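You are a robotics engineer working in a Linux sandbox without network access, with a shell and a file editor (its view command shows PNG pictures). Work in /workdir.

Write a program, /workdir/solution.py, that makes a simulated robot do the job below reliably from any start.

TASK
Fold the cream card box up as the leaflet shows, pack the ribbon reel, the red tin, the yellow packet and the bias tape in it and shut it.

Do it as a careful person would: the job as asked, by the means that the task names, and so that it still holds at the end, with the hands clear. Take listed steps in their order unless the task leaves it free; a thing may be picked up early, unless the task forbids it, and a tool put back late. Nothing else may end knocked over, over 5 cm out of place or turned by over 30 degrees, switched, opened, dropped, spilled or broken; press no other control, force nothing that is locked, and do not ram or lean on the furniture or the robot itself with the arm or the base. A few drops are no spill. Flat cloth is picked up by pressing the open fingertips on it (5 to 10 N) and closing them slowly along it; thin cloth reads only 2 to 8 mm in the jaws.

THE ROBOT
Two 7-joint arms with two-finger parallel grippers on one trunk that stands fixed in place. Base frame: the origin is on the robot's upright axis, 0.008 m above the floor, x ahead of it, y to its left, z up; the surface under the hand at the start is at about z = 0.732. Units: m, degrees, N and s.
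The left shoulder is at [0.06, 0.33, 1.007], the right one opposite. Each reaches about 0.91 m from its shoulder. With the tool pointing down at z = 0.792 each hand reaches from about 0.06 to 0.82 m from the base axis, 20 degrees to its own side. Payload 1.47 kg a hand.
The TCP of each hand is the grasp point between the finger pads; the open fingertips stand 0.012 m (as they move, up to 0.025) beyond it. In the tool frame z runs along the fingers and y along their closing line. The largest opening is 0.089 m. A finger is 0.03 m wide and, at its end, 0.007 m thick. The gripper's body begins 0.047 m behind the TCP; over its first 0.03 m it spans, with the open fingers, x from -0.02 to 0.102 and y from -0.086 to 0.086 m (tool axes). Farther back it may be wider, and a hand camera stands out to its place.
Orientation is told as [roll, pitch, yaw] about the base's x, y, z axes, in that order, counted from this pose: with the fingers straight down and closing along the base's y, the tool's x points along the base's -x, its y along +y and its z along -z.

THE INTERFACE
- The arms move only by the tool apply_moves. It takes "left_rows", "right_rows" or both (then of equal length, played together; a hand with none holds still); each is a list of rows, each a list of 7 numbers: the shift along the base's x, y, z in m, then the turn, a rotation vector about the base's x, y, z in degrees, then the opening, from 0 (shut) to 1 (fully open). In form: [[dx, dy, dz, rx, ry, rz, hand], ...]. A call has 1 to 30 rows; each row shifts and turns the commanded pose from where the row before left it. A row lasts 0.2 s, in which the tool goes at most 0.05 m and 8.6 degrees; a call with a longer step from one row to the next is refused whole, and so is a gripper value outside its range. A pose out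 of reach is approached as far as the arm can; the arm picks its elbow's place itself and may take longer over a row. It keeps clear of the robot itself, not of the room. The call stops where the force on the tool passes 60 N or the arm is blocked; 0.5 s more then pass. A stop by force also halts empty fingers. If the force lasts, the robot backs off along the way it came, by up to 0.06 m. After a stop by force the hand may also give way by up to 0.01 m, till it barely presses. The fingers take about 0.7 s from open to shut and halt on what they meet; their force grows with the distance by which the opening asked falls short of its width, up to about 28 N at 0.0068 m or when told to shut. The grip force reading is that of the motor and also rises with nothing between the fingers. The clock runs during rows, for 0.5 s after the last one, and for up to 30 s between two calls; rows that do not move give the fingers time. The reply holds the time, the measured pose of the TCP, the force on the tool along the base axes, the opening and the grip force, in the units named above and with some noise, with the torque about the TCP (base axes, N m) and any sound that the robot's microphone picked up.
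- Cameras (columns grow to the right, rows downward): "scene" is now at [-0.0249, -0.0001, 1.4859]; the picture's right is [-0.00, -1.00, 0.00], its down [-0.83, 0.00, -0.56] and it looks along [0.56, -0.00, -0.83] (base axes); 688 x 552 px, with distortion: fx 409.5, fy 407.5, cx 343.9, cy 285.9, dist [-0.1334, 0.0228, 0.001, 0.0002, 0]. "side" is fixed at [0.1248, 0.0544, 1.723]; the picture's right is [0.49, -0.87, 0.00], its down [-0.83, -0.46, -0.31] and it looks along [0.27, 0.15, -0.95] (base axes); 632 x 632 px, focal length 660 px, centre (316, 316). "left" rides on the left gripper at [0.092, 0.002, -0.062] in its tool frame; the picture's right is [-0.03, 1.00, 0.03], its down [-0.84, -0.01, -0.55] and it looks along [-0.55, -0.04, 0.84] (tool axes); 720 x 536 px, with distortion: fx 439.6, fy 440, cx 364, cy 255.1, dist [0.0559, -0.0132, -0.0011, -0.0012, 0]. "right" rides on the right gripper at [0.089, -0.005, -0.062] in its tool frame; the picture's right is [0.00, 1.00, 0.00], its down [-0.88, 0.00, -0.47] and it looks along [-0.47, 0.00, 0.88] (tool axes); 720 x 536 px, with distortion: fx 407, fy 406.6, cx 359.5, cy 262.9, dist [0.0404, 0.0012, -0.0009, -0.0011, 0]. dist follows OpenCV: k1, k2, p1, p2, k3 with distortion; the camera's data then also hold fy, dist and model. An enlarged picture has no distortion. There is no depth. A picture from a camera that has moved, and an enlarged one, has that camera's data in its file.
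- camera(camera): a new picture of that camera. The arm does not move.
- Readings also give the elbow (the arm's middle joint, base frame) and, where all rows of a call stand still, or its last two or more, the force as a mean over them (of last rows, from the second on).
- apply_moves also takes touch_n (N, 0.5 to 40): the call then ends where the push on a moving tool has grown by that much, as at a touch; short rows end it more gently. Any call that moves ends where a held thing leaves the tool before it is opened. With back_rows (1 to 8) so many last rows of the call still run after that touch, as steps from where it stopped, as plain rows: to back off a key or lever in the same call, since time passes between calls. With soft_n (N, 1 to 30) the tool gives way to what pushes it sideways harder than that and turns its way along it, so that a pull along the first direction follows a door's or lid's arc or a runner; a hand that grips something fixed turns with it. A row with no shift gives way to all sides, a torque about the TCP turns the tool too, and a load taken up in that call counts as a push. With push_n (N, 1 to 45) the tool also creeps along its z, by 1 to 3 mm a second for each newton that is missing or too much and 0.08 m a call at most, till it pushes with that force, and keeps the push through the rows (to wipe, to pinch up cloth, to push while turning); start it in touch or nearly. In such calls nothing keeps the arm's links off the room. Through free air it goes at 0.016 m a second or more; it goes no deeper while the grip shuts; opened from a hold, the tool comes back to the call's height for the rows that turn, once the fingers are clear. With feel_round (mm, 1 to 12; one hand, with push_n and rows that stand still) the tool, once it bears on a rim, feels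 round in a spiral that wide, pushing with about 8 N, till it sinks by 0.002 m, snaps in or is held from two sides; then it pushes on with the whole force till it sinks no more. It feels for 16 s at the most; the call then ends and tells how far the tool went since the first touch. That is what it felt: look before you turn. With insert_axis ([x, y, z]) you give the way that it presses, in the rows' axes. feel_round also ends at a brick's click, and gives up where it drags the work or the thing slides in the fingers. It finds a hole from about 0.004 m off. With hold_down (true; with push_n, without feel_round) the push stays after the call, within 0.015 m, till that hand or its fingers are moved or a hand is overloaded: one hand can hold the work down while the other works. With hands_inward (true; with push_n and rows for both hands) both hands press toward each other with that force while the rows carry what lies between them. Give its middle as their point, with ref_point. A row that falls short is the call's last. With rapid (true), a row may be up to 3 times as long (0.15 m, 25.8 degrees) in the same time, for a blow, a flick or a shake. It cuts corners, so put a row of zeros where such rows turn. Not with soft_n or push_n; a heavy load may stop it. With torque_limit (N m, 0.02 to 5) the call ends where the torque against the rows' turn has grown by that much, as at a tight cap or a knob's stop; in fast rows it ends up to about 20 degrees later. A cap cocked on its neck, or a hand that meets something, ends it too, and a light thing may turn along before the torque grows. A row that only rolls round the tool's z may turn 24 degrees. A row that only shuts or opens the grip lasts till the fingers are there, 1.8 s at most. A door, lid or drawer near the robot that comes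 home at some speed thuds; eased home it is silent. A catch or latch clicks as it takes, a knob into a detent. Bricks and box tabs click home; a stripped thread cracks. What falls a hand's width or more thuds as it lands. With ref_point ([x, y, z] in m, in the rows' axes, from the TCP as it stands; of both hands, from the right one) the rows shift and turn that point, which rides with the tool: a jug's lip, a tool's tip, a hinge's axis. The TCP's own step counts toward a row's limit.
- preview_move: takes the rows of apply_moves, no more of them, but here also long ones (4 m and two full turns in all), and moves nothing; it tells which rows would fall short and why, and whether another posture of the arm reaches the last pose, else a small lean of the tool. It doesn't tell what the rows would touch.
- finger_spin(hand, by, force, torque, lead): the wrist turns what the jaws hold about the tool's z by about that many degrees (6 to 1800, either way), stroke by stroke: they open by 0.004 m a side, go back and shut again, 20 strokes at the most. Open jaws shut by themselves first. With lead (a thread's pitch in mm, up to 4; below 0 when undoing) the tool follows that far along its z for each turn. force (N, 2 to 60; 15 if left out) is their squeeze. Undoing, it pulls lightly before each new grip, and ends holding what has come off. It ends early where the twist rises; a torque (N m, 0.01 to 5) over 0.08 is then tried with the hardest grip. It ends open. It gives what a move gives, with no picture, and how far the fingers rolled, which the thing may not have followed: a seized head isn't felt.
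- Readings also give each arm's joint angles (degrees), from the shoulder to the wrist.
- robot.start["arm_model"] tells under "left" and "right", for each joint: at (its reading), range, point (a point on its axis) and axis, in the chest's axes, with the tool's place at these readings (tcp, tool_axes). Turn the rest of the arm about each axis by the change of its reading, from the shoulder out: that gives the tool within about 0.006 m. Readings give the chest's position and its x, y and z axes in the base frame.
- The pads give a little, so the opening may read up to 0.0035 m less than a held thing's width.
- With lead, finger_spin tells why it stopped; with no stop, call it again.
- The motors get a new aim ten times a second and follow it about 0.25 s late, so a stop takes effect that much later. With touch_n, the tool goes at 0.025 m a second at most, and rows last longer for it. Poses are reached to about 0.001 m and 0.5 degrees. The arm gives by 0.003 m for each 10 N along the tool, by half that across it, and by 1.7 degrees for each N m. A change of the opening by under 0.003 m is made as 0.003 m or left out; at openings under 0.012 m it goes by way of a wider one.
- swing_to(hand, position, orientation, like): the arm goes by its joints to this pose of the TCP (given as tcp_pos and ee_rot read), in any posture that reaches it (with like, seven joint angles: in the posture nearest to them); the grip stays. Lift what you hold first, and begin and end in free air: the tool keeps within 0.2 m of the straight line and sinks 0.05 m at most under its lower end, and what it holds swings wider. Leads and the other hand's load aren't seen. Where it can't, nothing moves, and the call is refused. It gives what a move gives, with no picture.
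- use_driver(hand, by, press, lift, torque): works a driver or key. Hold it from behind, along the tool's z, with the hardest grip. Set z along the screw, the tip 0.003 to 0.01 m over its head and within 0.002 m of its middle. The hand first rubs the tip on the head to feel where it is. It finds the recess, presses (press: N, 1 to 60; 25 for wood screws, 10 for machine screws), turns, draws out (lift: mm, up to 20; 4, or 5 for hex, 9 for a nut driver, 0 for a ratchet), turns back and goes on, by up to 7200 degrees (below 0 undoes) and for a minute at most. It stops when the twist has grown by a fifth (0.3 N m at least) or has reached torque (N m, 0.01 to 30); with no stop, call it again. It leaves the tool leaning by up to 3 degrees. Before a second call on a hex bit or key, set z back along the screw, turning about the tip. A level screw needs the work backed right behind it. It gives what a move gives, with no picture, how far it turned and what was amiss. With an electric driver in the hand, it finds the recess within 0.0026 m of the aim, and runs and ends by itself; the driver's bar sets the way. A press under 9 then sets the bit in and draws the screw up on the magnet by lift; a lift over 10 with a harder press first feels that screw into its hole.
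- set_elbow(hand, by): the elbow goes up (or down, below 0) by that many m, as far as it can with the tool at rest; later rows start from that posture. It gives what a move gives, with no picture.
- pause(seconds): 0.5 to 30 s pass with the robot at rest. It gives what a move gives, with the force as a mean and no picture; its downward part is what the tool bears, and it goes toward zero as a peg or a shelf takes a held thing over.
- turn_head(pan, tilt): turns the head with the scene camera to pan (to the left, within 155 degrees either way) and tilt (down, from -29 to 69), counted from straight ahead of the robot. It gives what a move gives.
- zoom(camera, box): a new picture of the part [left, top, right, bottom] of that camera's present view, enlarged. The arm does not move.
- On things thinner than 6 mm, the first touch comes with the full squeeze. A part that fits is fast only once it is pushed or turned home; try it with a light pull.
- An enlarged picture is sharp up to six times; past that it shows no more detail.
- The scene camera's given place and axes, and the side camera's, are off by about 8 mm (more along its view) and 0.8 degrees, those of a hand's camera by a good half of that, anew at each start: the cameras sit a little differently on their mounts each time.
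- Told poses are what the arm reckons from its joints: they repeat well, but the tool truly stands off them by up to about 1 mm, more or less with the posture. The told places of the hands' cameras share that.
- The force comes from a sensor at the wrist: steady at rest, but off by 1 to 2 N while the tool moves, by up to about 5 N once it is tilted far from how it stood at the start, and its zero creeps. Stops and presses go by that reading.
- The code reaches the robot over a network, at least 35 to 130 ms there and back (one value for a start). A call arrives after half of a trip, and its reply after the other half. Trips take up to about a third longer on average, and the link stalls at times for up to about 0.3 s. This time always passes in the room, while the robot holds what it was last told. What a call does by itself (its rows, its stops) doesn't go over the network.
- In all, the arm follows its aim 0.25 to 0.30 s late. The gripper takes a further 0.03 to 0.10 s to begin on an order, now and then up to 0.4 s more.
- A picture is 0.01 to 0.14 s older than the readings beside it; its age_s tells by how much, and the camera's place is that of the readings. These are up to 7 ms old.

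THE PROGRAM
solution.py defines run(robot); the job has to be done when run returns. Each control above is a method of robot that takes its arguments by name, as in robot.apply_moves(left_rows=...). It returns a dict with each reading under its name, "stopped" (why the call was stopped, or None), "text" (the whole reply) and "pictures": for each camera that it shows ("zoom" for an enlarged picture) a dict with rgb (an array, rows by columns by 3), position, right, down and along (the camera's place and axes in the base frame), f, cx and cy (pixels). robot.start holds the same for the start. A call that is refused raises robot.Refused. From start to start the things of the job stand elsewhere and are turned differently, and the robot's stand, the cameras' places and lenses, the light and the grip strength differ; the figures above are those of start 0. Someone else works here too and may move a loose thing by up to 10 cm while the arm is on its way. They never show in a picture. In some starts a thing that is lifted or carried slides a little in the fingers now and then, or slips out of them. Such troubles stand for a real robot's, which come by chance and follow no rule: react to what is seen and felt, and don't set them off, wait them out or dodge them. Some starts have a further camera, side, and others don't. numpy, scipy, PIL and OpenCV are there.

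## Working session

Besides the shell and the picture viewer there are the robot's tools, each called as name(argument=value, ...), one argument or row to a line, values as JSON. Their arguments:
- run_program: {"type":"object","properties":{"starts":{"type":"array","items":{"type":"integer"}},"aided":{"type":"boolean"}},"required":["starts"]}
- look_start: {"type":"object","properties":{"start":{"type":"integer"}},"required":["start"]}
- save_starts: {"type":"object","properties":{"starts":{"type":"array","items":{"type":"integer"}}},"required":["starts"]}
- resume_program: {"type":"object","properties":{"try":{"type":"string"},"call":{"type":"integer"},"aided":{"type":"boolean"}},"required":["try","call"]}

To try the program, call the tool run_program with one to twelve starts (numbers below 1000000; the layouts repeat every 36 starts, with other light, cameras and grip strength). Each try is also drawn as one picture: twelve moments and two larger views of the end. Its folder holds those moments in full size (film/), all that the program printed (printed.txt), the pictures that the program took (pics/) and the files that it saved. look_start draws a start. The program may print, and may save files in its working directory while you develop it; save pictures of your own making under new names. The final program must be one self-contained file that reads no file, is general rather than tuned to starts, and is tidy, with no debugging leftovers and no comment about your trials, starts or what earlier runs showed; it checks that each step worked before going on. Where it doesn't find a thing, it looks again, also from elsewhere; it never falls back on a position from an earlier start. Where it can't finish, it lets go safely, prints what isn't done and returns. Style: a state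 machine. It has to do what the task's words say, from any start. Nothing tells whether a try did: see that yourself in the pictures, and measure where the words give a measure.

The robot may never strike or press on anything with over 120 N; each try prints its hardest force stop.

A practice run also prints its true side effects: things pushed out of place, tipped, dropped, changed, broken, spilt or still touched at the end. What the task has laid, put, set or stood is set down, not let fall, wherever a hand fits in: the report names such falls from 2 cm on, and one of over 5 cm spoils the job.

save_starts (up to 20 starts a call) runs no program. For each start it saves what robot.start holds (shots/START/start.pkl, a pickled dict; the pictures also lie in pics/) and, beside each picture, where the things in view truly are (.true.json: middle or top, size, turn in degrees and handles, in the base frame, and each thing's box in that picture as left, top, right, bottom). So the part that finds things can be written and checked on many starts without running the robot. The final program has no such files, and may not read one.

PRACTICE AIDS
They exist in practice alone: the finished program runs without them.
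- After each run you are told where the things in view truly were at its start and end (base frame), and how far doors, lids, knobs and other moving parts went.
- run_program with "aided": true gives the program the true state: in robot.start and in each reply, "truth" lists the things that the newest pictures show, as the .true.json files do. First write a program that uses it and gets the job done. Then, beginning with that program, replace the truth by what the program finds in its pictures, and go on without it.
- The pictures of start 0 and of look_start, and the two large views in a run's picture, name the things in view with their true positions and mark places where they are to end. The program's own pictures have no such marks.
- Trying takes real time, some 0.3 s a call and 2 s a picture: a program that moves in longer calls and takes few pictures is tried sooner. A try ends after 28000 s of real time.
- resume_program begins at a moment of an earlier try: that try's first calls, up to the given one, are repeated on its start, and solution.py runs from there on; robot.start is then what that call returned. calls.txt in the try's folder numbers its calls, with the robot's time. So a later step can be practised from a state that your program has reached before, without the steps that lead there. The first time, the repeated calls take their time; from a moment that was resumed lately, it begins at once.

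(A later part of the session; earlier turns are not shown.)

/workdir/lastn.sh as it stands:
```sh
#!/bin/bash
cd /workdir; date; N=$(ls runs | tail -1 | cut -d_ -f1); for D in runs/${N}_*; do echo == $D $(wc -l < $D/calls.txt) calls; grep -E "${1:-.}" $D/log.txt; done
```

run_program(
  starts=[22,27,16,14,33,3],
  aided=true,
)

```text
start 22: the program ran to its end; ended at 342 s after 146 calls; force stops 0; side effects: notions box lid is still touched; picture: runs/058_start22/film.png
truly, at the start (base frame, m): cream card box middle [0.445, 0.124, 0.734], turned -7.0 degrees; ribbon reel middle [0.332, -0.173, 0.742], turned -69.0 degrees; cream card box inside top [0.445, 0.126, 0.736], turned -7.0 degrees; red tin middle [0.593, -0.119, 0.741], turned 35.0 degrees; yellow packet middle [0.392, -0.145, 0.741], turned -53.0 degrees; bias tape middle [0.491, -0.148, 0.741], turned -74.0 degrees; cream card box back wall middle [0.457, 0.231, 0.734], turned to -0.0 degrees (shut 90.0, open 0.0); cream card box left side middle [0.332, 0.137, 0.734], turned to -0.0 degrees (shut 90.0, open 0.0); cream card box left back ear middle [0.345, 0.244, 0.734], turned to 0.0 degrees (shut 90.0, open 0.0); cream card box right side middle [0.557, 0.111, 0.734], turned to -0.0 degrees (shut 90.0, open 0.0); cream card box front wall middle [0.432, 0.016, 0.734], turned to -0.0 degrees (shut 90.0, open 0.0); cream card box right back ear middle [0.569, 0.218, 0.734], turned to 0.0 degrees (shut 90.0, open 0.0); cream card box wall top middle [0.429, -0.013, 0.734], turned to -0.0 degrees (shut 90.0, open 0.0); cream card box left front ear middle [0.32, 0.03, 0.734], turned to -0.0 degrees (shut 90.0, open 0.0); cream card box lid middle [0.469, 0.334, 0.734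], turned to 0.0 degrees (shut 90.0, open 0.0); cream card box right front ear middle [0.545, 0.004, 0.734], turned to -0.0 degrees (shut 90.0, open 0.0)
truly, at the end (base frame, m): cream card box middle [0.439, 0.039, 0.734], turned 5.0 degrees; ribbon reel middle [0.332, -0.173, 0.742], turned -69.0 degrees; cream card box inside top [0.439, 0.041, 0.736], turned 5.0 degrees; red tin middle [0.593, -0.119, 0.741], turned 35.0 degrees; yellow packet middle [0.392, -0.145, 0.741], turned -53.0 degrees; bias tape middle [0.491, -0.148, 0.741], turned -74.0 degrees; cream card box back wall middle [0.43, 0.147, 0.734], turned to -0.1 degrees (shut 90.0, open 0.0); cream card box lid middle [0.421, 0.25, 0.734], turned to 0.1 degrees (shut 90.0, open 0.0); cream card box left lid wing middle [0.319, 0.245, 0.734], turned to 0.1 degrees (shut 90.0, open 0.0); cream card box lid flap middle [0.413, 0.348, 0.734], turned to 0.0 degrees (shut 90.0, open 0.0); cream card box right back ear middle [0.49, 0.121, 0.761], turned to 91.6 degrees (shut 90.0, open 0.0); cream card box left back ear middle [0.375, 0.112, 0.761], turned to 91.1 degrees (shut 90.0, open 0.0); cream card box right lid wing middle [0.501, 0.26, 0.754], turned to 93.9 degrees (shut 90.0, open 0.0); cream card box right side middle [0.526, 0.047, 0.761], turned to 88.9 degrees (shut 90.0, open 0.0); cream card box left side middle [0.353, 0.032, 0.761], turned to 88.9 degrees (shut 90.0, open 0.0); cream card box inner wall middle [0.446, -0.035, 0.762], turned to 97.2 degrees (shut 90.0, open 0.0)
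truly, parts that move: cream card box back wall turns from 90 (shut) to 0 (open) degrees: -0 at the start, -0.1 to -0 on the way, -0.1 at the end; cream card box left side turns from 90 (shut) to 0 (open) degrees: -0 at the start, -0 to 149.9 on the way, 88.9 at the end; cream card box left back ear turns from 90 (shut) to 0 (open) degrees: 0 at the start, -40.8 to 172 on the way, 91.1 at the end; cream card box right side turns from 90 (shut) to 0 (open) degrees: -0 at the start, -0 to 150.7 on the way, 88.9 at the end; cream card box front wall turns from 90 (shut) to 0 (open) degrees: -0 at the start, -0 to 91.3 on the way, 89.5 at the end; cream card box right back ear turns from 90 (shut) to 0 (open) degrees: 0 at the start, -43.6 to 172 on the way, 91.6 at the end; cream card box wall top turns from 90 (shut) to 0 (open) degrees: -0 at the start, -0.4 to 84.8 on the way, 82 at the end; cream card box left front ear turns from 90 (shut) to 0 (open) degrees: -0 at the start, -40.9 to 171.6 on the way, 89.6 at the end

start 27: the program ran to its end; ended at 61 s after 29 calls; force stops 0; side effects: the hand isn't clear of notion tape; picture: runs/058_start27/film.png
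truly, at the start (base frame, m): cream card box middle [0.526, 0.139, 0.747], turned -79.0 degrees; ribbon reel middle [0.297, -0.032, 0.756], turned -136.0 degrees; cream card box inside top [0.527, 0.139, 0.749], turned -79.0 degrees; red tin middle [0.526, -0.181, 0.755], turned 161.0 degrees; yellow packet middle [0.474, -0.099, 0.755], turned -106.0 degrees; bias tape middle [0.375, -0.055, 0.755], turned -168.0 degrees; cream card box left front ear middle [0.398, 0.229, 0.747], turned to -0.0 degrees (shut 90.0, open 0.0); cream card box front wall middle [0.42, 0.118, 0.747], turned to -0.0 degrees (shut 90.0, open 0.0); cream card box wall top middle [0.39, 0.112, 0.747], turned to -0.0 degrees (shut 90.0, open 0.0); cream card box left side middle [0.504, 0.25, 0.747], turned to -0.0 degrees (shut 90.0, open 0.0); cream card box inner wall middle [0.361, 0.106, 0.747], turned to -0.0 degrees (shut 90.0, open 0.0); cream card box right front ear middle [0.442, 0.007, 0.747], turned to -0.0 degrees (shut 90.0, open 0.0); cream card box left back ear middle [0.609, 0.27, 0.747], turned to 0.0 degrees (shut 90.0, open 0.0); cream card box right side middle [0.548, 0.028, 0.747], turned to -0.0 degrees (shut 90.0, open 0.0); cream card box back wall middle [0.632, 0.16, 0.747], turned to -0.0 degrees (shut 90.0, open 0.0); leaflet middle [0.831, -0.112, 0.878], turned -122.0 degrees
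truly, at the end (base frame, m): cream card box middle [0.526, 0.139, 0.747], turned -79.0 degrees; ribbon reel middle [0.297, -0.032, 0.756], turned -136.0 degrees; cream card box inside top [0.528, 0.139, 0.749], turned -79.0 degrees; red tin middle [0.526, -0.181, 0.755], turned 161.0 degrees; yellow packet middle [0.474, -0.099, 0.755], turned -106.0 degrees; bias tape middle [0.343, -0.117, 0.755], turned -170.0 degrees; cream card box right front ear middle [0.442, 0.007, 0.747], turned to 0.0 degrees (shut 90.0, open 0.0); cream card box inner wall middle [0.362, 0.106, 0.747], turned to -0.0 degrees (shut 90.0, open 0.0); cream card box wall top middle [0.39, 0.112, 0.747], turned to -0.0 degrees (shut 90.0, open 0.0); cream card box front wall middle [0.42, 0.117, 0.747], turned to 0.0 degrees (shut 90.0, open 0.0); cream card box right side middle [0.548, 0.028, 0.747], turned to 0.0 degrees (shut 90.0, open 0.0); cream card box left front ear middle [0.399, 0.228, 0.747], turned to 0.0 degrees (shut 90.0, open 0.0); cream card box right back ear middle [0.653, 0.049, 0.747], turned to 0.0 degrees (shut 90.0, open 0.0); cream card box left side middle [0.504, 0.25, 0.747], turned to 0.0 degrees (shut 90.0, open 0.0); cream card box back wall middle [0.632, 0.16, 0.747], turned to -0.0 degrees (shut 90.0, open 0.0); cream card box left back ear middle [0.609, 0.27, 0.747], turned to 0.0 degrees (shut 90.0, open 0.0)
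truly, parts that move: cream card box left front ear turns from 90 (shut) to 0 (open) degrees: -0 at the start, -0 to -0 on the way, 0 at the end; cream card box front wall turns from 90 (shut) to 0 (open) degrees: -0 at the start, -0 to -0 on the way, 0 at the end; cream card box wall top turns from 90 (shut) to 0 (open) degrees: -0 at the start, -0 to -0 on the way, -0 at the end; cream card box left side turns from 90 (shut) to 0 (open) degrees: -0 at the start, -0 to -0 on the way, 0 at the end; cream card box inner wall turns from 90 (shut) to 0 (open) degrees: -0 at the start, -0 to -0 on the way, -0 at the end; cream card box right front ear turns from 90 (shut) to 0 (open) degrees: -0 at the start, -0 to -0 on the way, 0 at the end; cream card box left back ear turns from 90 (shut) to 0 (open) degrees: 0 at the start, 0 to 0 on the way, 0 at the end; cream card box right side turns from 90 (shut) to 0 (open) degrees: -0 at the start, -0 to -0 on the way, 0 at the end

start 16: the program ran to its end; ended at 324 s after 145 calls; force stops 0; side effects: notions box is still touched; notions box inner is still touched; picture: runs/058_start16/film.png
truly, at the start (base frame, m): cream card box middle [0.6, 0.146, 0.744], turned -1.0 degrees; ribbon reel middle [0.738, -0.099, 0.752], turned -32.0 degrees; cream card box inside top [0.6, 0.147, 0.745], turned -1.0 degrees; red tin middle [0.524, -0.112, 0.751], turned 117.0 degrees; yellow packet middle [0.632, -0.101, 0.75], turned -152.0 degrees; bias tape middle [0.817, -0.009, 0.752], turned -76.0 degrees; cream card box left side middle [0.487, 0.148, 0.744], turned to -0.0 degrees (shut 90.0, open 0.0); cream card box left front ear middle [0.484, 0.041, 0.744], turned to -0.0 degrees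 (shut 90.0, open 0.0); cream card box inner wall middle [0.596, -0.022, 0.744], turned to -0.0 degrees (shut 90.0, open 0.0); cream card box left back ear middle [0.489, 0.256, 0.744], turned to 0.0 degrees (shut 90.0, open 0.0); cream card box wall top middle [0.597, 0.008, 0.744], turned to -0.0 degrees (shut 90.0, open 0.0); cream card box front wall middle [0.597, 0.037, 0.744], turned to -0.0 degrees (shut 90.0, open 0.0); cream card box back wall middle [0.602, 0.254, 0.744], turned to -0.0 degrees (shut 90.0, open 0.0); cream card box right front ear middle [0.71, 0.035, 0.744], turned to -0.0 degrees (shut 90.0, open 0.0); cream card box left lid wing middle [0.502, 0.363, 0.744], turned to 0.0 degrees (shut 90.0, open 0.0); cream card box lid middle [0.605, 0.357, 0.744], turned to 0.0 degrees (shut 90.0, open 0.0)
truly, at the end (base frame, m): cream card box middle [0.55, 0.093, 0.744], turned 0.0 degrees; ribbon reel middle [0.738, -0.099, 0.752], turned -32.0 degrees; cream card box inside top [0.55, 0.095, 0.745], turned 0.0 degrees; red tin middle [0.575, -0.205, 0.751], turned 117.0 degrees; yellow packet middle [0.69, -0.181, 0.75], turned -76.0 degrees; bias tape middle [0.817, -0.009, 0.752], turned -76.0 degrees; cream card box inner wall middle [0.55, 0.041, 0.811], turned to 45.8 degrees (shut 90.0, open 0.0); cream card box back wall middle [0.551, 0.201, 0.744], turned to 0.0 degrees (shut 90.0, open 0.0); cream card box left back ear middle [0.49, 0.167, 0.774], turned to 98.4 degrees (shut 90.0, open 0.0); cream card box wall top middle [0.55, 0.015, 0.8], turned to 23.7 degrees (shut 90.0, open 0.0); cream card box right back ear middle [0.611, 0.165, 0.773], turned to 100.8 degrees (shut 90.0, open 0.0); cream card box left front ear middle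 [0.488, 0.023, 0.774], turned to 104.9 degrees (shut 90.0, open 0.0); cream card box front wall middle [0.55, 0.012, 0.771], turned to 91.9 degrees (shut 90.0, open 0.0); cream card box left side middle [0.46, 0.093, 0.77], turned to 82.7 degrees (shut 90.0, open 0.0); cream card box right side middle [0.64, 0.093, 0.77], turned to 83.7 degrees (shut 90.0, open 0.0); cream card box right front ear middle [0.612, 0.023, 0.773], turned to 107.3 degrees (shut 90.0, open 0.0)
truly, parts that move: cream card box left side turns from 90 (shut) to 0 (open) degrees: -0 at the start, -0 to 147.2 on the way, 82.7 at the end; cream card box left front ear turns from 90 (shut) to 0 (open) degrees: -0 at the start, -29.2 to 172 on the way, 104.9 at the end; cream card box inner wall turns from 90 (shut) to 0 (open) degrees: -0 at the start, -0.2 to 45.8 on the way, 45.8 at the end; cream card box left back ear turns from 90 (shut) to 0 (open) degrees: 0 at the start, -29.1 to 172 on the way, 98.4 at the end; cream card box wall top turns from 90 (shut) to 0 (open) degrees: -0 at the start, -0.1 to 23.7 on the way, 23.7 at the end; cream card box front wall turns from 90 (shut) to 0 (open) degrees: -0 at the start, -0 to 91.9 on the way, 91.9 at the end; cream card box back wall turns from 90 (shut) to 0 (open) degrees: -0 at the start, -0 to -0 on the way, 0 at the end; cream card box right front ear turns from 90 (shut) to 0 (open) degrees: -0 at the start, -39.7 to 171.5 on the way, 107.3 at the end

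start 14: the program ran to its end; ended at 52 s after 30 calls; force stops 0; side effects: none; picture: runs/058_start14/film.png
truly, at the start (base frame, m): cream card box middle [0.379, 0.04, 0.745], turned -4.0 degrees; ribbon reel middle [0.339, -0.177, 0.754], turned -12.0 degrees; cream card box inside top [0.379, 0.042, 0.747], turned -4.0 degrees; red tin middle [0.275, -0.179, 0.752], turned 4.0 degrees; yellow packet middle [0.422, -0.215, 0.752], turned 149.0 degrees; bias tape middle [0.573, 0.026, 0.753], turned 80.0 degrees; cream card box back wall middle [0.387, 0.148, 0.745], turned to -0.0 degrees (shut 90.0, open 0.0); cream card box left back ear middle [0.274, 0.156, 0.745], turned to 0.0 degrees (shut 90.0, open 0.0); cream card box left side middle [0.266, 0.048, 0.745], turned to -0.0 degrees (shut 90.0, open 0.0); cream card box right back ear middle [0.5, 0.14, 0.745], turned to 0.0 degrees (shut 90.0, open 0.0); cream card box lid middle [0.394, 0.251, 0.745], turned to 0.0 degrees (shut 90.0, open 0.0); cream card box right side middle [0.492, 0.032, 0.745], turned to -0.0 degrees (shut 90.0, open 0.0); cream card box left lid wing middle [0.292, 0.262, 0.745], turned to 0.0 degrees (shut 90.0, open 0.0); cream card box inner wall middle [0.367, -0.127, 0.745], turned to -0.0 degrees (shut 90.0, open 0.0); cream card box right lid wing middle [0.497, 0.247, 0.745], turned to 0.0 degrees (shut 90.0, open 0.0); cream card box front wall middle [0.371, -0.068, 0.745], turned to -0.0 degrees (shut 90.0, open 0.0)
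truly, at the end (base frame, m): cream card box middle [0.38, 0.04, 0.746], turned -4.0 degrees; ribbon reel middle [0.339, -0.177, 0.754], turned -12.0 degrees; cream card box inside top [0.38, 0.042, 0.747], turned -4.0 degrees; red tin middle [0.275, -0.179, 0.752], turned 4.0 degrees; yellow packet middle [0.422, -0.215, 0.752], turned 149.0 degrees; bias tape middle [0.573, 0.026, 0.753], turned 80.0 degrees; cream card box inner wall middle [0.368, -0.127, 0.746], turned to -0.0 degrees (shut 90.0, open 0.0); cream card box wall top middle [0.37, -0.098, 0.746], turned to -0.0 degrees (shut 90.0, open 0.0); cream card box front wall middle [0.372, -0.068, 0.746], turned to 0.0 degrees (shut 90.0, open 0.0); cream card box left front ear middle [0.259, -0.059, 0.746], turned to 0.0 degrees (shut 90.0, open 0.0); cream card box right front ear middle [0.485, -0.075, 0.746], turned to 0.0 degrees (shut 90.0, open 0.0); cream card box left side middle [0.267, 0.048, 0.746], turned to 0.0 degrees (shut 90.0, open 0.0); cream card box right side middle [0.493, 0.032, 0.746], turned to 0.0 degrees (shut 90.0, open 0.0); cream card box lid flap middle [0.402, 0.349, 0.745], turned to 0.0 degrees (shut 90.0, open 0.0); cream card box back wall middle [0.387, 0.148, 0.746], turned to 0.0 degrees (shut 90.0, open 0.0); cream card box left lid wing middle [0.293, 0.261, 0.746], turned to 0.0 degrees (shut 90.0, open 0.0)
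truly, parts that move: cream card box back wall turns from 90 (shut) to 0 (open) degrees: -0 at the start, -0 to -0 on the way, 0 at the end; cream card box left back ear turns from 90 (shut) to 0 (open) degrees: 0 at the start, 0 to 0 on the way, 0 at the end; cream card box left side turns from 90 (shut) to 0 (open) degrees: -0 at the start, -0 to -0 on the way, 0 at the end; cream card box right back ear turns from 90 (shut) to 0 (open) degrees: 0 at the start, 0 to 0 on the way, 0 at the end; cream card box lid turns from 90 (shut) to 0 (open) degrees: 0 at the start, 0 to 0 on the way, -0 at the end; cream card box right side turns from 90 (shut) to 0 (open) degrees: -0 at the start, -0 to -0 on the way, 0 at the end; cream card box left lid wing turns from 90 (shut) to 0 (open) degrees: 0 at the start, 0 to 0 on the way, 0 at the end; cream card box inner wall turns from 90 (shut) to 0 (open) degrees: -0 at the start, -0 to -0 on the way, -0 at the end

start 33: the program ran to its end; ended at 60 s after 34 calls; force stops 0; side effects: none; picture: runs/058_start33/film.png
truly, at the start (base frame, m): cream card box middle [0.653, 0.178, 0.734], turned -24.0 degrees; ribbon reel middle [0.5, 0.004, 0.742], turned 54.0 degrees; cream card box inside top [0.654, 0.18, 0.735], turned -24.0 degrees; red tin middle [0.431, 0.065, 0.741], turned 66.0 degrees; yellow packet middle [0.413, -0.068, 0.74], turned -68.0 degrees; bias tape middle [0.624, -0.162, 0.741], turned 37.0 degrees; cream card box left front ear middle [0.506, 0.125, 0.734], turned to -0.0 degrees (shut 90.0, open 0.0); cream card box left side middle [0.55, 0.224, 0.734], turned to -0.0 degrees (shut 90.0, open 0.0); cream card box inner wall middle [0.586, 0.025, 0.734], turned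 to -0.0 degrees (shut 90.0, open 0.0); cream card box left back ear middle [0.593, 0.322, 0.734], turned to 0.0 degrees (shut 90.0, open 0.0); cream card box wall top middle [0.598, 0.052, 0.734], turned to -0.0 degrees (shut 90.0, open 0.0); cream card box front wall middle [0.61, 0.079, 0.734], turned to -0.0 degrees (shut 90.0, open 0.0); cream card box back wall middle [0.697, 0.277, 0.734], turned to -0.0 degrees (shut 90.0, open 0.0); cream card box right front ear middle [0.713, 0.034, 0.734], turned to -0.0 degrees (shut 90.0, open 0.0); cream card box left lid wing middle [0.646, 0.416, 0.734], turned to 0.0 degrees (shut 90.0, open 0.0)
truly, at the end (base frame, m): cream card box middle [0.654, 0.178, 0.734], turned -24.0 degrees; ribbon reel middle [0.5, 0.004, 0.742], turned 54.0 degrees; cream card box inside top [0.655, 0.18, 0.735], turned -24.0 degrees; red tin middle [0.431, 0.065, 0.741], turned 66.0 degrees; yellow packet middle [0.413, -0.068, 0.74], turned -68.0 degrees; bias tape middle [0.624, -0.162, 0.741], turned 37.0 degrees; cream card box inner wall middle [0.586, 0.025, 0.734], turned to -0.0 degrees (shut 90.0, open 0.0); cream card box wall top middle [0.598, 0.052, 0.734], turned to -0.0 degrees (shut 90.0, open 0.0); cream card box left front ear middle [0.507, 0.125, 0.734], turned to 0.0 degrees (shut 90.0, open 0.0); cream card box front wall middle [0.61, 0.079, 0.734], turned to 0.0 degrees (shut 90.0, open 0.0); cream card box right front ear middle [0.714, 0.034, 0.734], turned to 0.0 degrees (shut 90.0, open 0.0); cream card box left side middle [0.55, 0.224, 0.734], turned to 0.0 degrees (shut 90.0, open 0.0); cream card box right side middle [0.757, 0.133, 0.734], turned to 0.0 degrees (shut 90.0, open 0.0); cream card box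 left back ear middle [0.594, 0.322, 0.734], turned to 0.0 degrees (shut 90.0, open 0.0); cream card box back wall middle [0.697, 0.277, 0.734], turned to -0.0 degrees (shut 90.0, open 0.0); cream card box right back ear middle [0.801, 0.231, 0.734], turned to 0.0 degrees (shut 90.0, open 0.0)
truly, parts that move: cream card box left front ear turns from 90 (shut) to 0 (open) degrees: -0 at the start, -0 to -0 on the way, 0 at the end; cream card box left side turns from 90 (shut) to 0 (open) degrees: -0 at the start, -0 to -0 on the way, 0 at the end; cream card box inner wall turns from 90 (shut) to 0 (open) degrees: -0 at the start, -0 to -0 on the way, -0 at the end; cream card box left back ear turns from 90 (shut) to 0 (open) degrees: 0 at the start, 0 to 0 on the way, 0 at the end; cream card box wall top turns from 90 (shut) to 0 (open) degrees: -0 at the start, -0 to -0 on the way, -0 at the end; cream card box front wall turns from 90 (shut) to 0 (open) degrees: -0 at the start, -0 to -0 on the way, 0 at the end; cream card box back wall turns from 90 (shut) to 0 (open) degrees: -0 at the start, -0 to -0 on the way, -0 at the end; cream card box right front ear turns from 90 (shut) to 0 (open) degrees: -0 at the start, -0 to -0 on the way, 0 at the end

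start 3: the program ran to its end; ended at 489 s after 221 calls; force stops 0; side effects: none; picture: runs/058_start3/film.png
truly, at the start (base frame, m): cream card box middle [0.369, 0.229, 0.733], turned -16.0 degrees; ribbon reel middle [0.29, -0.122, 0.741], turned 103.0 degrees; cream card box inside top [0.37, 0.23, 0.734], turned -16.0 degrees; red tin middle [0.473, -0.182, 0.74], turned -79.0 degrees; yellow packet middle [0.356, -0.061, 0.74], turned 173.0 degrees; bias tape middle [0.263, -0.006, 0.74], turned 80.0 degrees; cream card box right front ear middle [0.447, 0.093, 0.733], turned to -0.0 degrees (shut 90.0, open 0.0); cream card box inner wall middle [0.321, 0.068, 0.733], turned to -0.0 degrees (shut 90.0, open 0.0); cream card box wall top middle [0.33, 0.096, 0.733], turned to -0.0 degrees (shut 90.0, open 0.0); cream card box right side middle [0.478, 0.196, 0.733], turned to -0.0 degrees (shut 90.0, open 0.0); cream card box front wall middle [0.338, 0.125, 0.733], turned to -0.0 degrees (shut 90.0, open 0.0); cream card box back wall middle [0.4, 0.332, 0.733], turned to -0.0 degrees (shut 90.0, open 0.0); cream card box right back ear middle [0.508, 0.3, 0.733], turned to 0.0 degrees (shut 90.0, open 0.0); cream card box left side middle [0.261, 0.261, 0.733], turned to -0.0 degrees (shut 90.0, open 0.0); cream card box left front ear middle [0.23, 0.158, 0.733], turned to -0.0 degrees (shut 90.0, open 0.0); leaflet middle [0.724, 0.185, 0.864], turned -89.0 degrees
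truly, at the end (base frame, m): cream card box middle [0.469, 0.043, 0.733], turned 14.0 degrees; ribbon reel middle [0.29, -0.122, 0.741], turned 103.0 degrees; cream card box inside top [0.469, 0.044, 0.734], turned 14.0 degrees; red tin middle [0.473, -0.182, 0.74], turned -79.0 degrees; yellow packet middle [0.356, -0.061, 0.74], turned 173.0 degrees; bias tape middle [0.376, -0.161, 0.74], turned 118.0 degrees; cream card box left front ear middle [0.433, -0.048, 0.76], turned to 89.6 degrees (shut 90.0, open 0.0); cream card box lid flap middle [0.394, 0.337, 0.748], turned to 43.8 degrees (shut 90.0, open 0.0); cream card box left side middle [0.385, 0.021, 0.759], turned to 89.6 degrees (shut 90.0, open 0.0); cream card box right lid wing middle [0.494, 0.271, 0.753], turned to 92.8 degrees (shut 90.0, open 0.0); cream card box left lid wing middle [0.337, 0.23, 0.753], turned to 90.6 degrees (shut 90.0, open 0.0); cream card box wall top middle [0.489, -0.033, 0.786], turned to 84.1 degrees (shut 90.0, open 0.0); cream card box lid middle [0.417, 0.247, 0.733], turned to 0.0 degrees (shut 90.0, open 0.0); cream card box front wall middle [0.489, -0.037, 0.759], turned to 89.5 degrees (shut 90.0, open 0.0); cream card box inner wall middle [0.488, -0.03, 0.76], turned to 95.1 degrees (shut 90.0, open 0.0); cream card box left back ear middle [0.394, 0.103, 0.76], turned to 91.7 degrees (shut 90.0, open 0.0)
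truly, parts that move: cream card box right front ear turns from 90 (shut) to 0 (open) degrees: -0 at the start, -40.7 to 172 on the way, 89.6 at the end; cream card box inner wall turns from 90 (shut) to 0 (open) degrees: -0 at the start, -0.1 to 133.6 on the way, 95.1 at the end; cream card box wall top turns from 90 (shut) to 0 (open) degrees: -0 at the start, -0.1 to 88.2 on the way, 84.1 at the end; cream card box right side turns from 90 (shut) to 0 (open) degrees: -0 at the start, -0 to 149.9 on the way, 89.6 at the end; cream card box front wall turns from 90 (shut) to 0 (open) degrees: -0 at the start, -0 to 91.4 on the way, 89.5 at the end; cream card box back wall turns from 90 (shut) to 0 (open) degrees: -0 at the start, -0.1 to -0 on the way, -0 at the end; cream card box right back ear turns from 90 (shut) to 0 (open) degrees: 0 at the start, -40.6 to 171.7 on the way, 91.7 at the end; cream card box left side turns from 90 (shut) to 0 (open) degrees: -0 at the start, -0 to 146.6 on the way, 89.6 at the end
```

```bash
cd /workdir && ./lastn.sh 'Setback|END|Error|!!|Not done|The box is' | cut -c1-230
```

```text
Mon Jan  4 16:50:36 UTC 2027
== runs/058_start14 30 calls
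Setback in laying the blank within reach: the ribbon reel cannot be seen from close by.
    def r(self,state): raise RuntimeError('no retry')
RuntimeError: no retry
END Sr=0 Sl=0 EFr=0 EFl=0 EBr=0 EBl=0 F=0 T=-0 I=-0 B=0 L=-0 Wr=0 Wl=0 Fl=0
== runs/058_start16 145 calls
145 inner_wall:1139  r(-33.8,-52.5,99.2) w89.6 F(0.9,-2.0,2.4) EFr=107 EFl=105 T=24 I=46 !!right hand out of reach, approached as far as the arm can: row 4 (row 4: the arm is stretched; short by 0.007 m and 0.0 degrees)
Setback in rolling the inner wall into its slots: the right hand could not get there.
    def r(self,state): raise RuntimeError('no retry')
RuntimeError: no retry
END Sr=84 Sl=83 EFr=107 EFl=105 EBr=101 EBl=98 F=92 T=24 I=46 B=0 L=-0 Wr=0 Wl=0 Fl=0
== runs/058_start22 146 calls
107 inner_wall:1144  r(-34.2,-64.2,31.3) w89.2 F(2.0,11.1,36.1) T=85 I=96 !!heard: click, click
Setback in folding up the lid's wings: the panel did not come up.
    def r(self,state): raise RuntimeError('no retry')
RuntimeError: no retry
END Sr=89 Sl=89 EFr=90 EFl=90 EBr=92 EBl=91 F=90 T=82 I=97 B=-0 L=0 Wr=94 Wl=0 Fl=0
== runs/058_start27 29 calls
Setback in laying the blank within reach: the bias tape is not in the fingers.
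    def r(self,state): raise RuntimeError('no retry')
RuntimeError: no retry
END Sr=0 Sl=0 EFr=0 EFl=0 EBr=0 EBl=0 F=0 T=-0 I=-0 B=-0 L=-0 Wr=0 Wl=0 Fl=0
== runs/058_start3 221 calls
81 fold_ear:1051  l(86.5,48.0,21.9) w11.9 F(0.2,0.1,0.5) Sr=84 EBr=172 !!stopped in row 6 (left hand): the held thing left the tool; the commanded pose is now the measured one
135 inner_wall:1144  r(-35.7,-66.9,31.0) w90.6 F(4.0,15.6,35.8) T=88 I=93 box(-0.1,-2.0,0.4,0.0) !!heard: click, click
137 inner_wall:1145  r(-33.1,-65.8,39.2) w88.9 F(0.2,0.7,0.2) T=86 !!stopped in row 8 (right hand): the held thing left the tool; the commanded pose is now the measured one
Setback in packing the items: the ribbon reel cannot be seen from close by.
    def r(self,state): raise RuntimeError('no retry')
RuntimeError: no retry
END Sr=90 Sl=90 EFr=90 EFl=90 EBr=92 EBl=92 F=90 T=84 I=95 B=-0 L=0 Wr=93 Wl=91 Fl=44
== runs/058_start33 34 calls
Setback in laying the blank within reach: the ribbon reel cannot be seen from close by.
    def r(self,state): raise RuntimeError('no retry')
RuntimeError: no retry
END Sr=0 Sl=0 EFr=0 EFl=0 EBr=0 EBl=0 F=0 T=-0 I=-0 B=-0 L=0 Wr=0 Wl=0
```

```bash
cd /workdir && ls && wc -l src/*.py && cat build.sh && cat src/a_model.py
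```

```text
build.sh
dev
last.sh
lastn.sh
lg.sh
m.png
m2.png
mont.py
pics
runs
shots
solution.py
src
start0
summ.py
  124 src/a_model.py
  298 src/b_vision.py
  201 src/c_arms.py
  103 src/d_plan.py
  135 src/e_eyes.py
  544 src/f_job.py
 1405 total
#!/bin/bash
# build.sh [final] | build.sh [resume RUN CALL] [extra python]
cd /workdir; cat src/*.py > solution.py
[ "$1" = final ] && exit
cat dev/trace.py >> solution.py
if [ "$1" = resume ]; then python3 -c "
import pickle; S=pickle.load(open('runs/$2/D.pkl','rb'))['states']; print('RESUME=',repr({**S[$3],'n':$3}))" >> solution.py; shift 3; fi
echo "$1" >> solution.py; python3 -c "import solution"
"""Fold the cream card box, pack the four notions in it and shut it.

Units are mm, degrees and N.  Places on the box are given in its own frame: the
origin lies on the table under the middle of its floor, v points to the lid, u
to the far side wall and w up.  The job itself is the state machine in Job.
"""
import contextlib
import itertools
import re
from collections import Counter, namedtuple
from enum import Enum

import cv2
import numpy as np
from scipy import ndimage
from scipy.optimize import least_squares
from scipy.spatial.transform import Rotation

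LEFT, RIGHT, SCENE = "left", "right", "scene"
HANDS = (LEFT, RIGHT)
UP = np.array([0.0, 0.0, 1.0])


class Setback(Exception):
    """A step did not work and may be tried again."""


# ---------------------------------------------------------------- geometry

def cos(angle):
    return np.cos(np.radians(angle))


def sin(angle):
    return np.sin(np.radians(angle))


def wrap(angle, period=360):
    return (angle + period / 2) % period - period / 2


def heading(angle):
    return np.array([cos(angle), sin(angle), 0.0])


def bearing(vector):
    return np.degrees(np.arctan2(vector[..., 1], vector[..., 0]))


def span(vector):
    """Level length of one or many vectors."""
    return np.hypot(vector[..., 0], vector[..., 1])


def turn(axis, angle):
    return Rotation.from_rotvec(np.radians(angle) * np.asarray(axis, float)).as_matrix()


class Frame(namedtuple("Frame", "x y z yaw")):
    """A level frame, told in the robot's base frame."""

    def vector(self, local):
        return np.asarray(local, float) @ turn(UP, self.yaw).T

    def point(self, local):
        return self.vector(local) + self[:3]

    def local(self, point):
        return (np.asarray(point, float) - self[:3]) @ turn(UP, self.yaw)

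    def toward(self, other, share):
        return Frame(*(np.array(self) + share * (np.array(other) - self)))


# ---------------------------------------------------------------- the blank

CARD = 3.0
FAR, NEAR = 1, -1
BACK, FRONT = 1, -1

Panel = namedtuple("Panel", "parent hinge outward outline")


def cut_blank():
    """The panels of the flat blank, each hinged to its parent."""
    def across(parent, hinge, *half):
        outline = list(half) + [(-u, v) for u, v in reversed(half)]
        return Panel(parent, (0, hinge), 90 * np.sign(hinge), outline)

    panels = {
        "floor": across(None, 0, (86.5, -81.5), (86.5, 81.6)),
        "front": across("floor", -81.5, (87.9, -81.5), (87.9, -134.7)),
        "rim": across("front", -134.7, (83.6, -134.7), (83.3, -141.4)),
        "inner": across("rim", -141.4, (83.3, -141.4), (80.8, -192.2), (65, -192.2),
                        (61.5, -195.4), (33.5, -195.4), (30, -192.2)),
        "back": across("floor", 81.6, (86.5, 81.6), (86.5, 134.5)),
        "lid": across("back", 134.5, (82.2, 134.5), (82.2, 287.7)),
        "flap": across("lid", 287.7, (77.4, 287.7), (65.2, 332.7)),
    }
    side = np.array([(86.5, -78.2), (139.7, -78.2), (139.7, 78.2), (86.5, 78.2)])
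    ear = np.array([(90.4, 78.2), (137.7, 78.2), (137.7, 118.3), (128.3, 138.1), (90.4, 138.1)])
    wing = np.array([(82.2, 141.4), (91.5, 143.3), (101.5, 150.3), (110, 159.8), (119, 174),
                     (127.2, 190.7), (127.2, 263.2), (82.2, 281.3)])
    for su in (FAR, NEAR):
        panels["side", su] = Panel("floor", (86.5 * su, 0), 90 - 90 * su, side * (su, 1))
        panels["wing", su] = Panel("lid", (82.2 * su, 0), 90 - 90 * su, wing * (su, 1))
        for sv in (BACK, FRONT):
            panels["ear", su, sv] = Panel(("side", su), (0, 78.2 * sv), 90 * sv, ear * (su, sv))
    return panels


PANELS = cut_blank()


def folded_outline(name, folds):
    """A panel's mid-plane outline in the box frame, given the angles of the creases."""
    points = np.array([(u, v, CARD / 2) for u, v in PANELS[name].outline])
    while name is not None:
        panel = PANELS[name]
        hinge = np.array([*panel.hinge, CARD / 2])
        crease = turn(heading(panel.outward - 90), folds.get(name, 0))
        points = hinge + (points - hinge) @ crease.T
        name = panel.parent
    return points
```

```bash
cd /workdir && cat src/b_vision.py
```

```text
# ---------------------------------------------------------------- vision

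TABLE_Z = 732.0
REEL, TIN, PACKET, TAPE = "ribbon reel", "red tin", "yellow packet", "bias tape"
ROUND = (REEL, TIN)
USUAL_SIZE = {REEL: (52, 52), TIN: (46, 46), PACKET: (58, 37), TAPE: (72, 35)}
ITEM_HEIGHT = 18.0
REEL_LABEL = 0.75


class Item(namedtuple("Item", "name centre length width yaw")):
    @property
    def whole(self):
        """Whether the size seen is that of the whole item."""
        return 25 < self.width < 62 and (55 if self.name == TAPE else 36) < self.length < 88

    def distance(self, points):
        local = abs(Frame(*self.centre, self.yaw).local(points))
        if self.name in ROUND:
            return span(local) - self.length / 2
        return np.maximum(local[..., 0] - self.length / 2, local[..., 1] - self.width / 2)


class Grid:
    """A level raster: rows run along the base's x, columns along its y."""

    def __init__(self, centre, radius, cell):
        self.corner, self.cell = np.asarray(centre[:2], float) - radius, cell
        self.shape = (int(2 * radius / cell) + 1,) * 2
        self.xy = self.corner + cell * np.moveaxis(np.indices(self.shape), 0, -1)

    def points(self, z):
        return np.dstack([self.xy, np.full(self.shape, z)])

    def fill(self, polygons):
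        mask = np.zeros(self.shape, np.uint8)
        for polygon in polygons:
            cells = (polygon[:, :2] - self.corner) / self.cell
            cv2.fillPoly(mask, [np.round(cells[:, ::-1]).astype(np.int32)], 1)
        return mask > 0

    def hull(self, mask):
        return cv2.convexHull(self.xy[mask].astype(np.float32))[:, 0]

    def distance(self, mask):
        """Distance from the marked cells, negative inside them."""
        if not mask.any():
            return np.full(self.shape, 1000.0)
        return self.cell * (ndimage.distance_transform_edt(~mask) - ndimage.distance_transform_edt(mask))

    def read(self, values, points):
        cells = (np.asarray(points)[..., :2] - self.corner) / self.cell
        return ndimage.map_coordinates(values, np.moveaxis(cells, -1, 0), order=1, mode="nearest")


WORKSPACE = Grid((650, 50), 750, 5)


class Camera:
    """What is learnt about one camera: its mounting error and how it renders colours."""

    def __init__(self, slack):
        self.slack = slack * np.array([8, 8, 8, 0.8, 0.8, 0.8])
        self.mount = np.zeros(6)
        self.white = None
        self.table_blue = None


class View:
    """A picture that can be read at points of the base frame."""

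    def __init__(self, camera, picture):
        self.camera, self.picture = camera, picture
        self.rgb = cv2.GaussianBlur(picture["rgb"].astype(np.float32), (0, 0), 0.8) + 10
        self.axes = np.array([picture["right"], picture["down"], picture["along"]], float)
        if camera.white is None:
            self.learn_colours()

    @property
    def eye(self):
        return 1000 * np.asarray(self.picture["position"]) + self.camera.mount[:3] @ self.axes

    def project(self, points):
        picture = self.picture
        rays = (points - self.eye) @ (turn(self.camera.mount[3:], 1) @ self.axes).T
        x, y = np.moveaxis(rays[..., :2] / np.maximum(rays[..., 2:], 1), -1, 0)
        if picture.get("dist") is not None:
            k1, k2, p1, p2, k3 = picture["dist"]
            x, y = np.clip(x, -3, 3), np.clip(y, -3, 3)
            r2 = np.minimum(x * x + y * y, 2)
            k = 1 + k1 * r2 + k2 * r2 ** 2 + k3 * r2 ** 3
            x, y = (x * k + 2 * p1 * x * y + p2 * (r2 + 2 * x * x),
                    y * k + 2 * p2 * x * y + p1 * (r2 + 2 * y * y))
        return np.stack([picture["f"] * x + picture["cx"],
                         picture.get("fy", picture["f"]) * y + picture["cy"]], -1)

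    def shows(self, centre, radius):
        pixels = self.project(np.array([centre + radius * heading(a) for a in range(0, 360, 30)]))
        return (pixels > 0).all() and (pixels < self.rgb.shape[1::-1]).all()

    def colours(self, pixels):
        """Colours at a 2-D array of pixels; almost black outside the picture."""
        return cv2.remap(self.rgb, np.clip(pixels, -9, 9999).astype(np.float32), None,
                         cv2.INTER_LINEAR, borderValue=(1, 1, 1))

    def learn_colours(self):
        """In front of the robot the brightest thing is card, and the bluest the table."""
        rgb = self.colours(self.project(Grid((560, 120), 260, 5).points(TABLE_Z))).reshape(-1, 3)
        rgb = rgb[rgb.max(1) > 50]
        if len(rgb) < 200:
            raise Setback("the table is not in view")
        blue = np.log(rgb[:, 2] / rgb[:, 0])
        white = np.median(rgb[rgb[:, 0] >= np.percentile(rgb[:, 0], 80)], axis=0)
        self.camera.white = white
        self.camera.table_blue = np.percentile(blue, 90) - np.log(white[2] / white[0])

    def tints(self, pixels):
        """Brightness, and red and blue against green, all relative to the card."""
        rgb = self.colours(pixels) / self.camera.white
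        return rgb.mean(-1), np.log(rgb[..., 0] / rgb[..., 1]), np.log(rgb[..., 2] / rgb[..., 1])

    def card_and_table(self, pixels):
        light, red, blue = self.tints(pixels)
        table = (blue - red > 0.45 * self.camera.table_blue) & (light > 0.13)
        return ~table & (light > 0.4) & (blue - red > -0.3) & (abs(red) < 0.2), table

    def likeness(self, name, pixels):
        """How strongly an item's colour shows; card and table score about nought."""
        light, red, blue = self.tints(pixels)
        return (light > (0.25 if name == REEL else 0.13)) * np.maximum(0, {
            REEL: -red - np.maximum(blue, 0.3 * red),
            TIN: red - 0.5 * abs(blue),
            PACKET: -blue - abs(red),
            TAPE: np.minimum(2 * red + blue, 3 * (blue - red)),
        }[name])

    def faces(self, box, folds):
        """The panels' outlines in the box frame, each on its face toward the camera."""
        eye, faces = box.local(self.eye), []
        for name in PANELS:
            points = folded_outline(name, folds)
            normal = np.cross(points, np.roll(points, -1, 0)).sum(0)
            normal *= np.sign(normal @ (eye - points[0])) / np.linalg.norm(normal)
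            faces.append(points + normal * CARD / 2)
        return faces

    def silhouette(self, box, folds):
        """Points of the box that lie on its silhouette, and the outward normals in the picture."""
        faces = self.faces(box, folds)
        mask = np.zeros(self.rgb.shape[:2], np.uint8)
        points, ahead = [], []
        for face in faces:
            cv2.fillPoly(mask, [np.round(self.project(box.point(face))).astype(np.int32)], 1)
            for a, b in zip(face, np.roll(face, -1, 0)):
                length = np.linalg.norm(b - a)
                for along in np.arange(4, length - 3, 4):
                    points.append(a + (b - a) * along / length)
                    ahead.append(a + (b - a) * (along + 1) / length)
        mask = cv2.morphologyEx(mask, cv2.MORPH_CLOSE, np.ones((9, 9), np.uint8))
        pixels = self.project(box.point(points))
        normals = (self.project(box.point(ahead)) - pixels) @ [[0, 1], [-1, 0]]
        normals /= np.linalg.norm(normals, axis=1, keepdims=True) + 1e-9
        before, after = (ndimage.map_coordinates(mask, (pixels + k * normals).T[::-1], order=0, cval=9)
                         .astype(int) for k in (-3, 3))
        keep = before + after == 1
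        return np.array(points)[keep], (normals * (before - after)[:, None])[keep]

    def match(self, box, folds, reach):
        """Pair silhouette points with the nearest step from card to table within reach pixels."""
        points, normals = self.silhouette(box, folds)
        if not len(points):
            return Match(self, points, normals, normals, 0.0)
        pixels = self.project(box.point(points))
        steps = np.arange(-reach - 8.0, reach + 9.0)
        lines = pixels[:, None] + steps[:, None] * normals[:, None]
        card, table = self.card_and_table(lines)
        red = self.colours(lines)[..., 0] / self.camera.white[0]
        drop = -np.gradient(red, axis=1)
        edge = ((drop > 0.02) & (drop == ndimage.maximum_filter1d(drop, 9, axis=1))
                & np.roll(card, 3, 1) & np.roll(table, -7, 1) & (abs(steps) <= reach))
        rows = np.flatnonzero(edge.any(1))
        best = np.where(edge, abs(steps), np.inf).argmin(1)[rows]
        a, b, c = (drop[rows, best + k] for k in (-1, 0, 1))
        offset = steps[best] + 0.5 * (a - c) / (a - 2 * b + c - 1e-6)
        found = pixels[rows] + offset[:, None] * normals[rows]
        return Match(self, points[rows], normals[rows], found, len(rows) / len(points))


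class Match(namedtuple("Match", "view points normals found share")):
    def misfit(self, box):
        """Misfit in pixels; high points count less, as the creases' angles are inexact."""
        miss = ((self.view.project(box.point(self.points)) - self.found) * self.normals).sum(1)
        return miss / (1 + self.points[:, 2] / 25)


def search_box(view, guess, folds, distance, angle):
    """Rough place of the box, within a distance and an angle of the guess."""
    field, patch = Grid(guess, 380 + distance, 5), Grid(guess, 380, 5)
    card, table = view.card_and_table(view.project(field.points(guess.z)))
    seen = card.astype(np.float32) - table
    eye, results = view.eye, []
    outlines = [folded_outline(name, folds) for name in PANELS]
    for yaw in guess.yaw + np.arange(-angle, angle + 1, 3):
        rays = [guess._replace(yaw=yaw).point(outline) - eye for outline in outlines]
        inside = patch.fill([eye + ray * (guess.z - eye[2]) / ray[:, 2:] for ray in rays]).astype(np.float32)
        template = 3 * inside - 2 * cv2.dilate(inside, np.ones((9, 9), np.uint8))
        _, score, _, (column, row) = cv2.minMaxLoc(cv2.matchTemplate(seen, template, cv2.TM_CCORR))
        results.append((score, Frame(*(field.xy[row, column] + 380), guess.z, yaw)))
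    return max(results)[1]


Sighting = namedtuple("Sighting", "box match doubt")


def fit_box(view, box, folds):
    """Refine the box's place by its silhouette; the doubt is in mm."""
    def moved(step):
        return box._replace(x=box.x + step[0], y=box.y + step[1], yaw=box.yaw + step[2] / 2)

    def misfit(step):
        return np.concatenate([match.misfit(moved(step)), step / 50])

    for reach in (24, 12, 6, 4):
        match = view.match(box, folds, reach)
        if not match.share:
            return Sighting(box, match, np.inf)
        result = least_squares(misfit, np.zeros(3), loss="cauchy", f_scale=reach / 4)
        box = moved(result.x)
    return Sighting(box, match, 3 / (np.linalg.svd(result.jac, compute_uv=False)[-1] + 1e-6))


def sight_box(view, guess, folds, distance, angle):
    """The better of two fits: where the box is thought to be, and where a search puts it."""
    starts = guess, search_box(view, guess, folds, distance, angle)
    return max((fit_box(view, start, folds) for start in starts), key=lambda fit: len(fit.match.points))


def calibrate(matches, box, z_doubt):
    """Solve for the flat blank's place and the cameras' mounting errors together."""
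    cameras = list(dict.fromkeys(match.view.camera for match in matches))

    def misfit(values):
        for camera, mount in zip(cameras, values[4:].reshape(-1, 6)):
            camera.mount = mount * camera.slack
        moved = Frame(*(box + values[:4]))
        return np.concatenate([match.misfit(moved) / 3 for match in matches]
                              + [values[2:3] / z_doubt, values[4:]])

    result = least_squares(misfit, np.zeros(4 + 6 * len(cameras)))
    return Frame(*(box + result.x[:4])), 3 * np.sqrt(np.mean(misfit(result.x) ** 2))


def find_item(view, name, z, grid, allowed):
    """The footprint of an item that rests at height z, found by its colour, or None."""
    score = view.likeness(name, view.project(grid.points(z + ITEM_HEIGHT))) * allowed
    smooth = ndimage.gaussian_filter(score, 5 / grid.cell)
    peak = np.unravel_index(smooth.argmax(), smooth.shape)
    mask = ndimage.binary_opening(score > np.clip(0.4 * smooth[peak], 0.15, 0.35))
    labels, _ = ndimage.label(grid.distance(mask) <= (20 if name == TAPE else 6))
    mask &= labels == labels[peak]
    if smooth[peak] < 0.16 or mask.sum() * grid.cell ** 2 < 150:
        return None
    shape, eye = grid.hull(mask), view.eye
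    if name in ROUND:
        # Only the far and lateral edges are those of the top: the near one may be the side's.
        sight = Frame(*eye[:2], z, bearing(shape.mean(0) - eye[:2]))
        along, across, _ = sight.local(np.c_[shape, np.full(len(shape), z)]).T
        centre = sight.point((along.max() - np.ptp(across) / 2, across.min() + np.ptp(across) / 2, 0))
        diameter = (np.ptp(across) + grid.cell) / (REEL_LABEL if name == REEL else 1)
        return Item(name, centre, diameter, diameter, 0)
    foot = eye[:2] + (shape - eye[:2]) * (eye[2] - z - 2) / (eye[2] - z - ITEM_HEIGHT)
    area, shape = cv2.intersectConvexConvex(shape, foot.astype(np.float32))
    if area <= 0:
        return None
    centre, size, yaw = cv2.minAreaRect(shape)
    width, length = np.sort(size) + grid.cell
    return Item(name, np.array([*centre, z]), length, width, yaw + 90 * (size[1] > size[0]))


def map_table(view, box):
    """For each cell of the workspace, how far it lies inside the free part of the table top."""
    pixels = view.project(WORKSPACE.points(box.z))
    card, table = view.card_and_table(pixels)
    light, red, blue = view.tints(pixels)
    from_blank = WORKSPACE.distance(WORKSPACE.fill([box.point(folded_outline(name, {})) for name in PANELS]))
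    beside = table & (from_blank > 10) & (from_blank < 40)
    if not beside.any():
        raise Setback("no table shows round the blank")
    table &= np.hypot(red - np.median(red[beside]), blue - np.median(blue[beside])) < 0.13
    table &= light < 1.5 * np.median(light[beside])
    labels, _ = ndimage.label(ndimage.binary_opening(table | (from_blank < 10), iterations=2))
    top = WORKSPACE.fill([WORKSPACE.hull((labels == labels.flat[from_blank.argmin()]) & table)])
    leaflet = ndimage.binary_closing(card & (from_blank > 12), iterations=2)
    leaflet = ndimage.binary_propagation(ndimage.binary_erosion(leaflet, iterations=9),
                                         mask=ndimage.binary_opening(leaflet, iterations=2))
    return WORKSPACE.distance(~top | leaflet)
```

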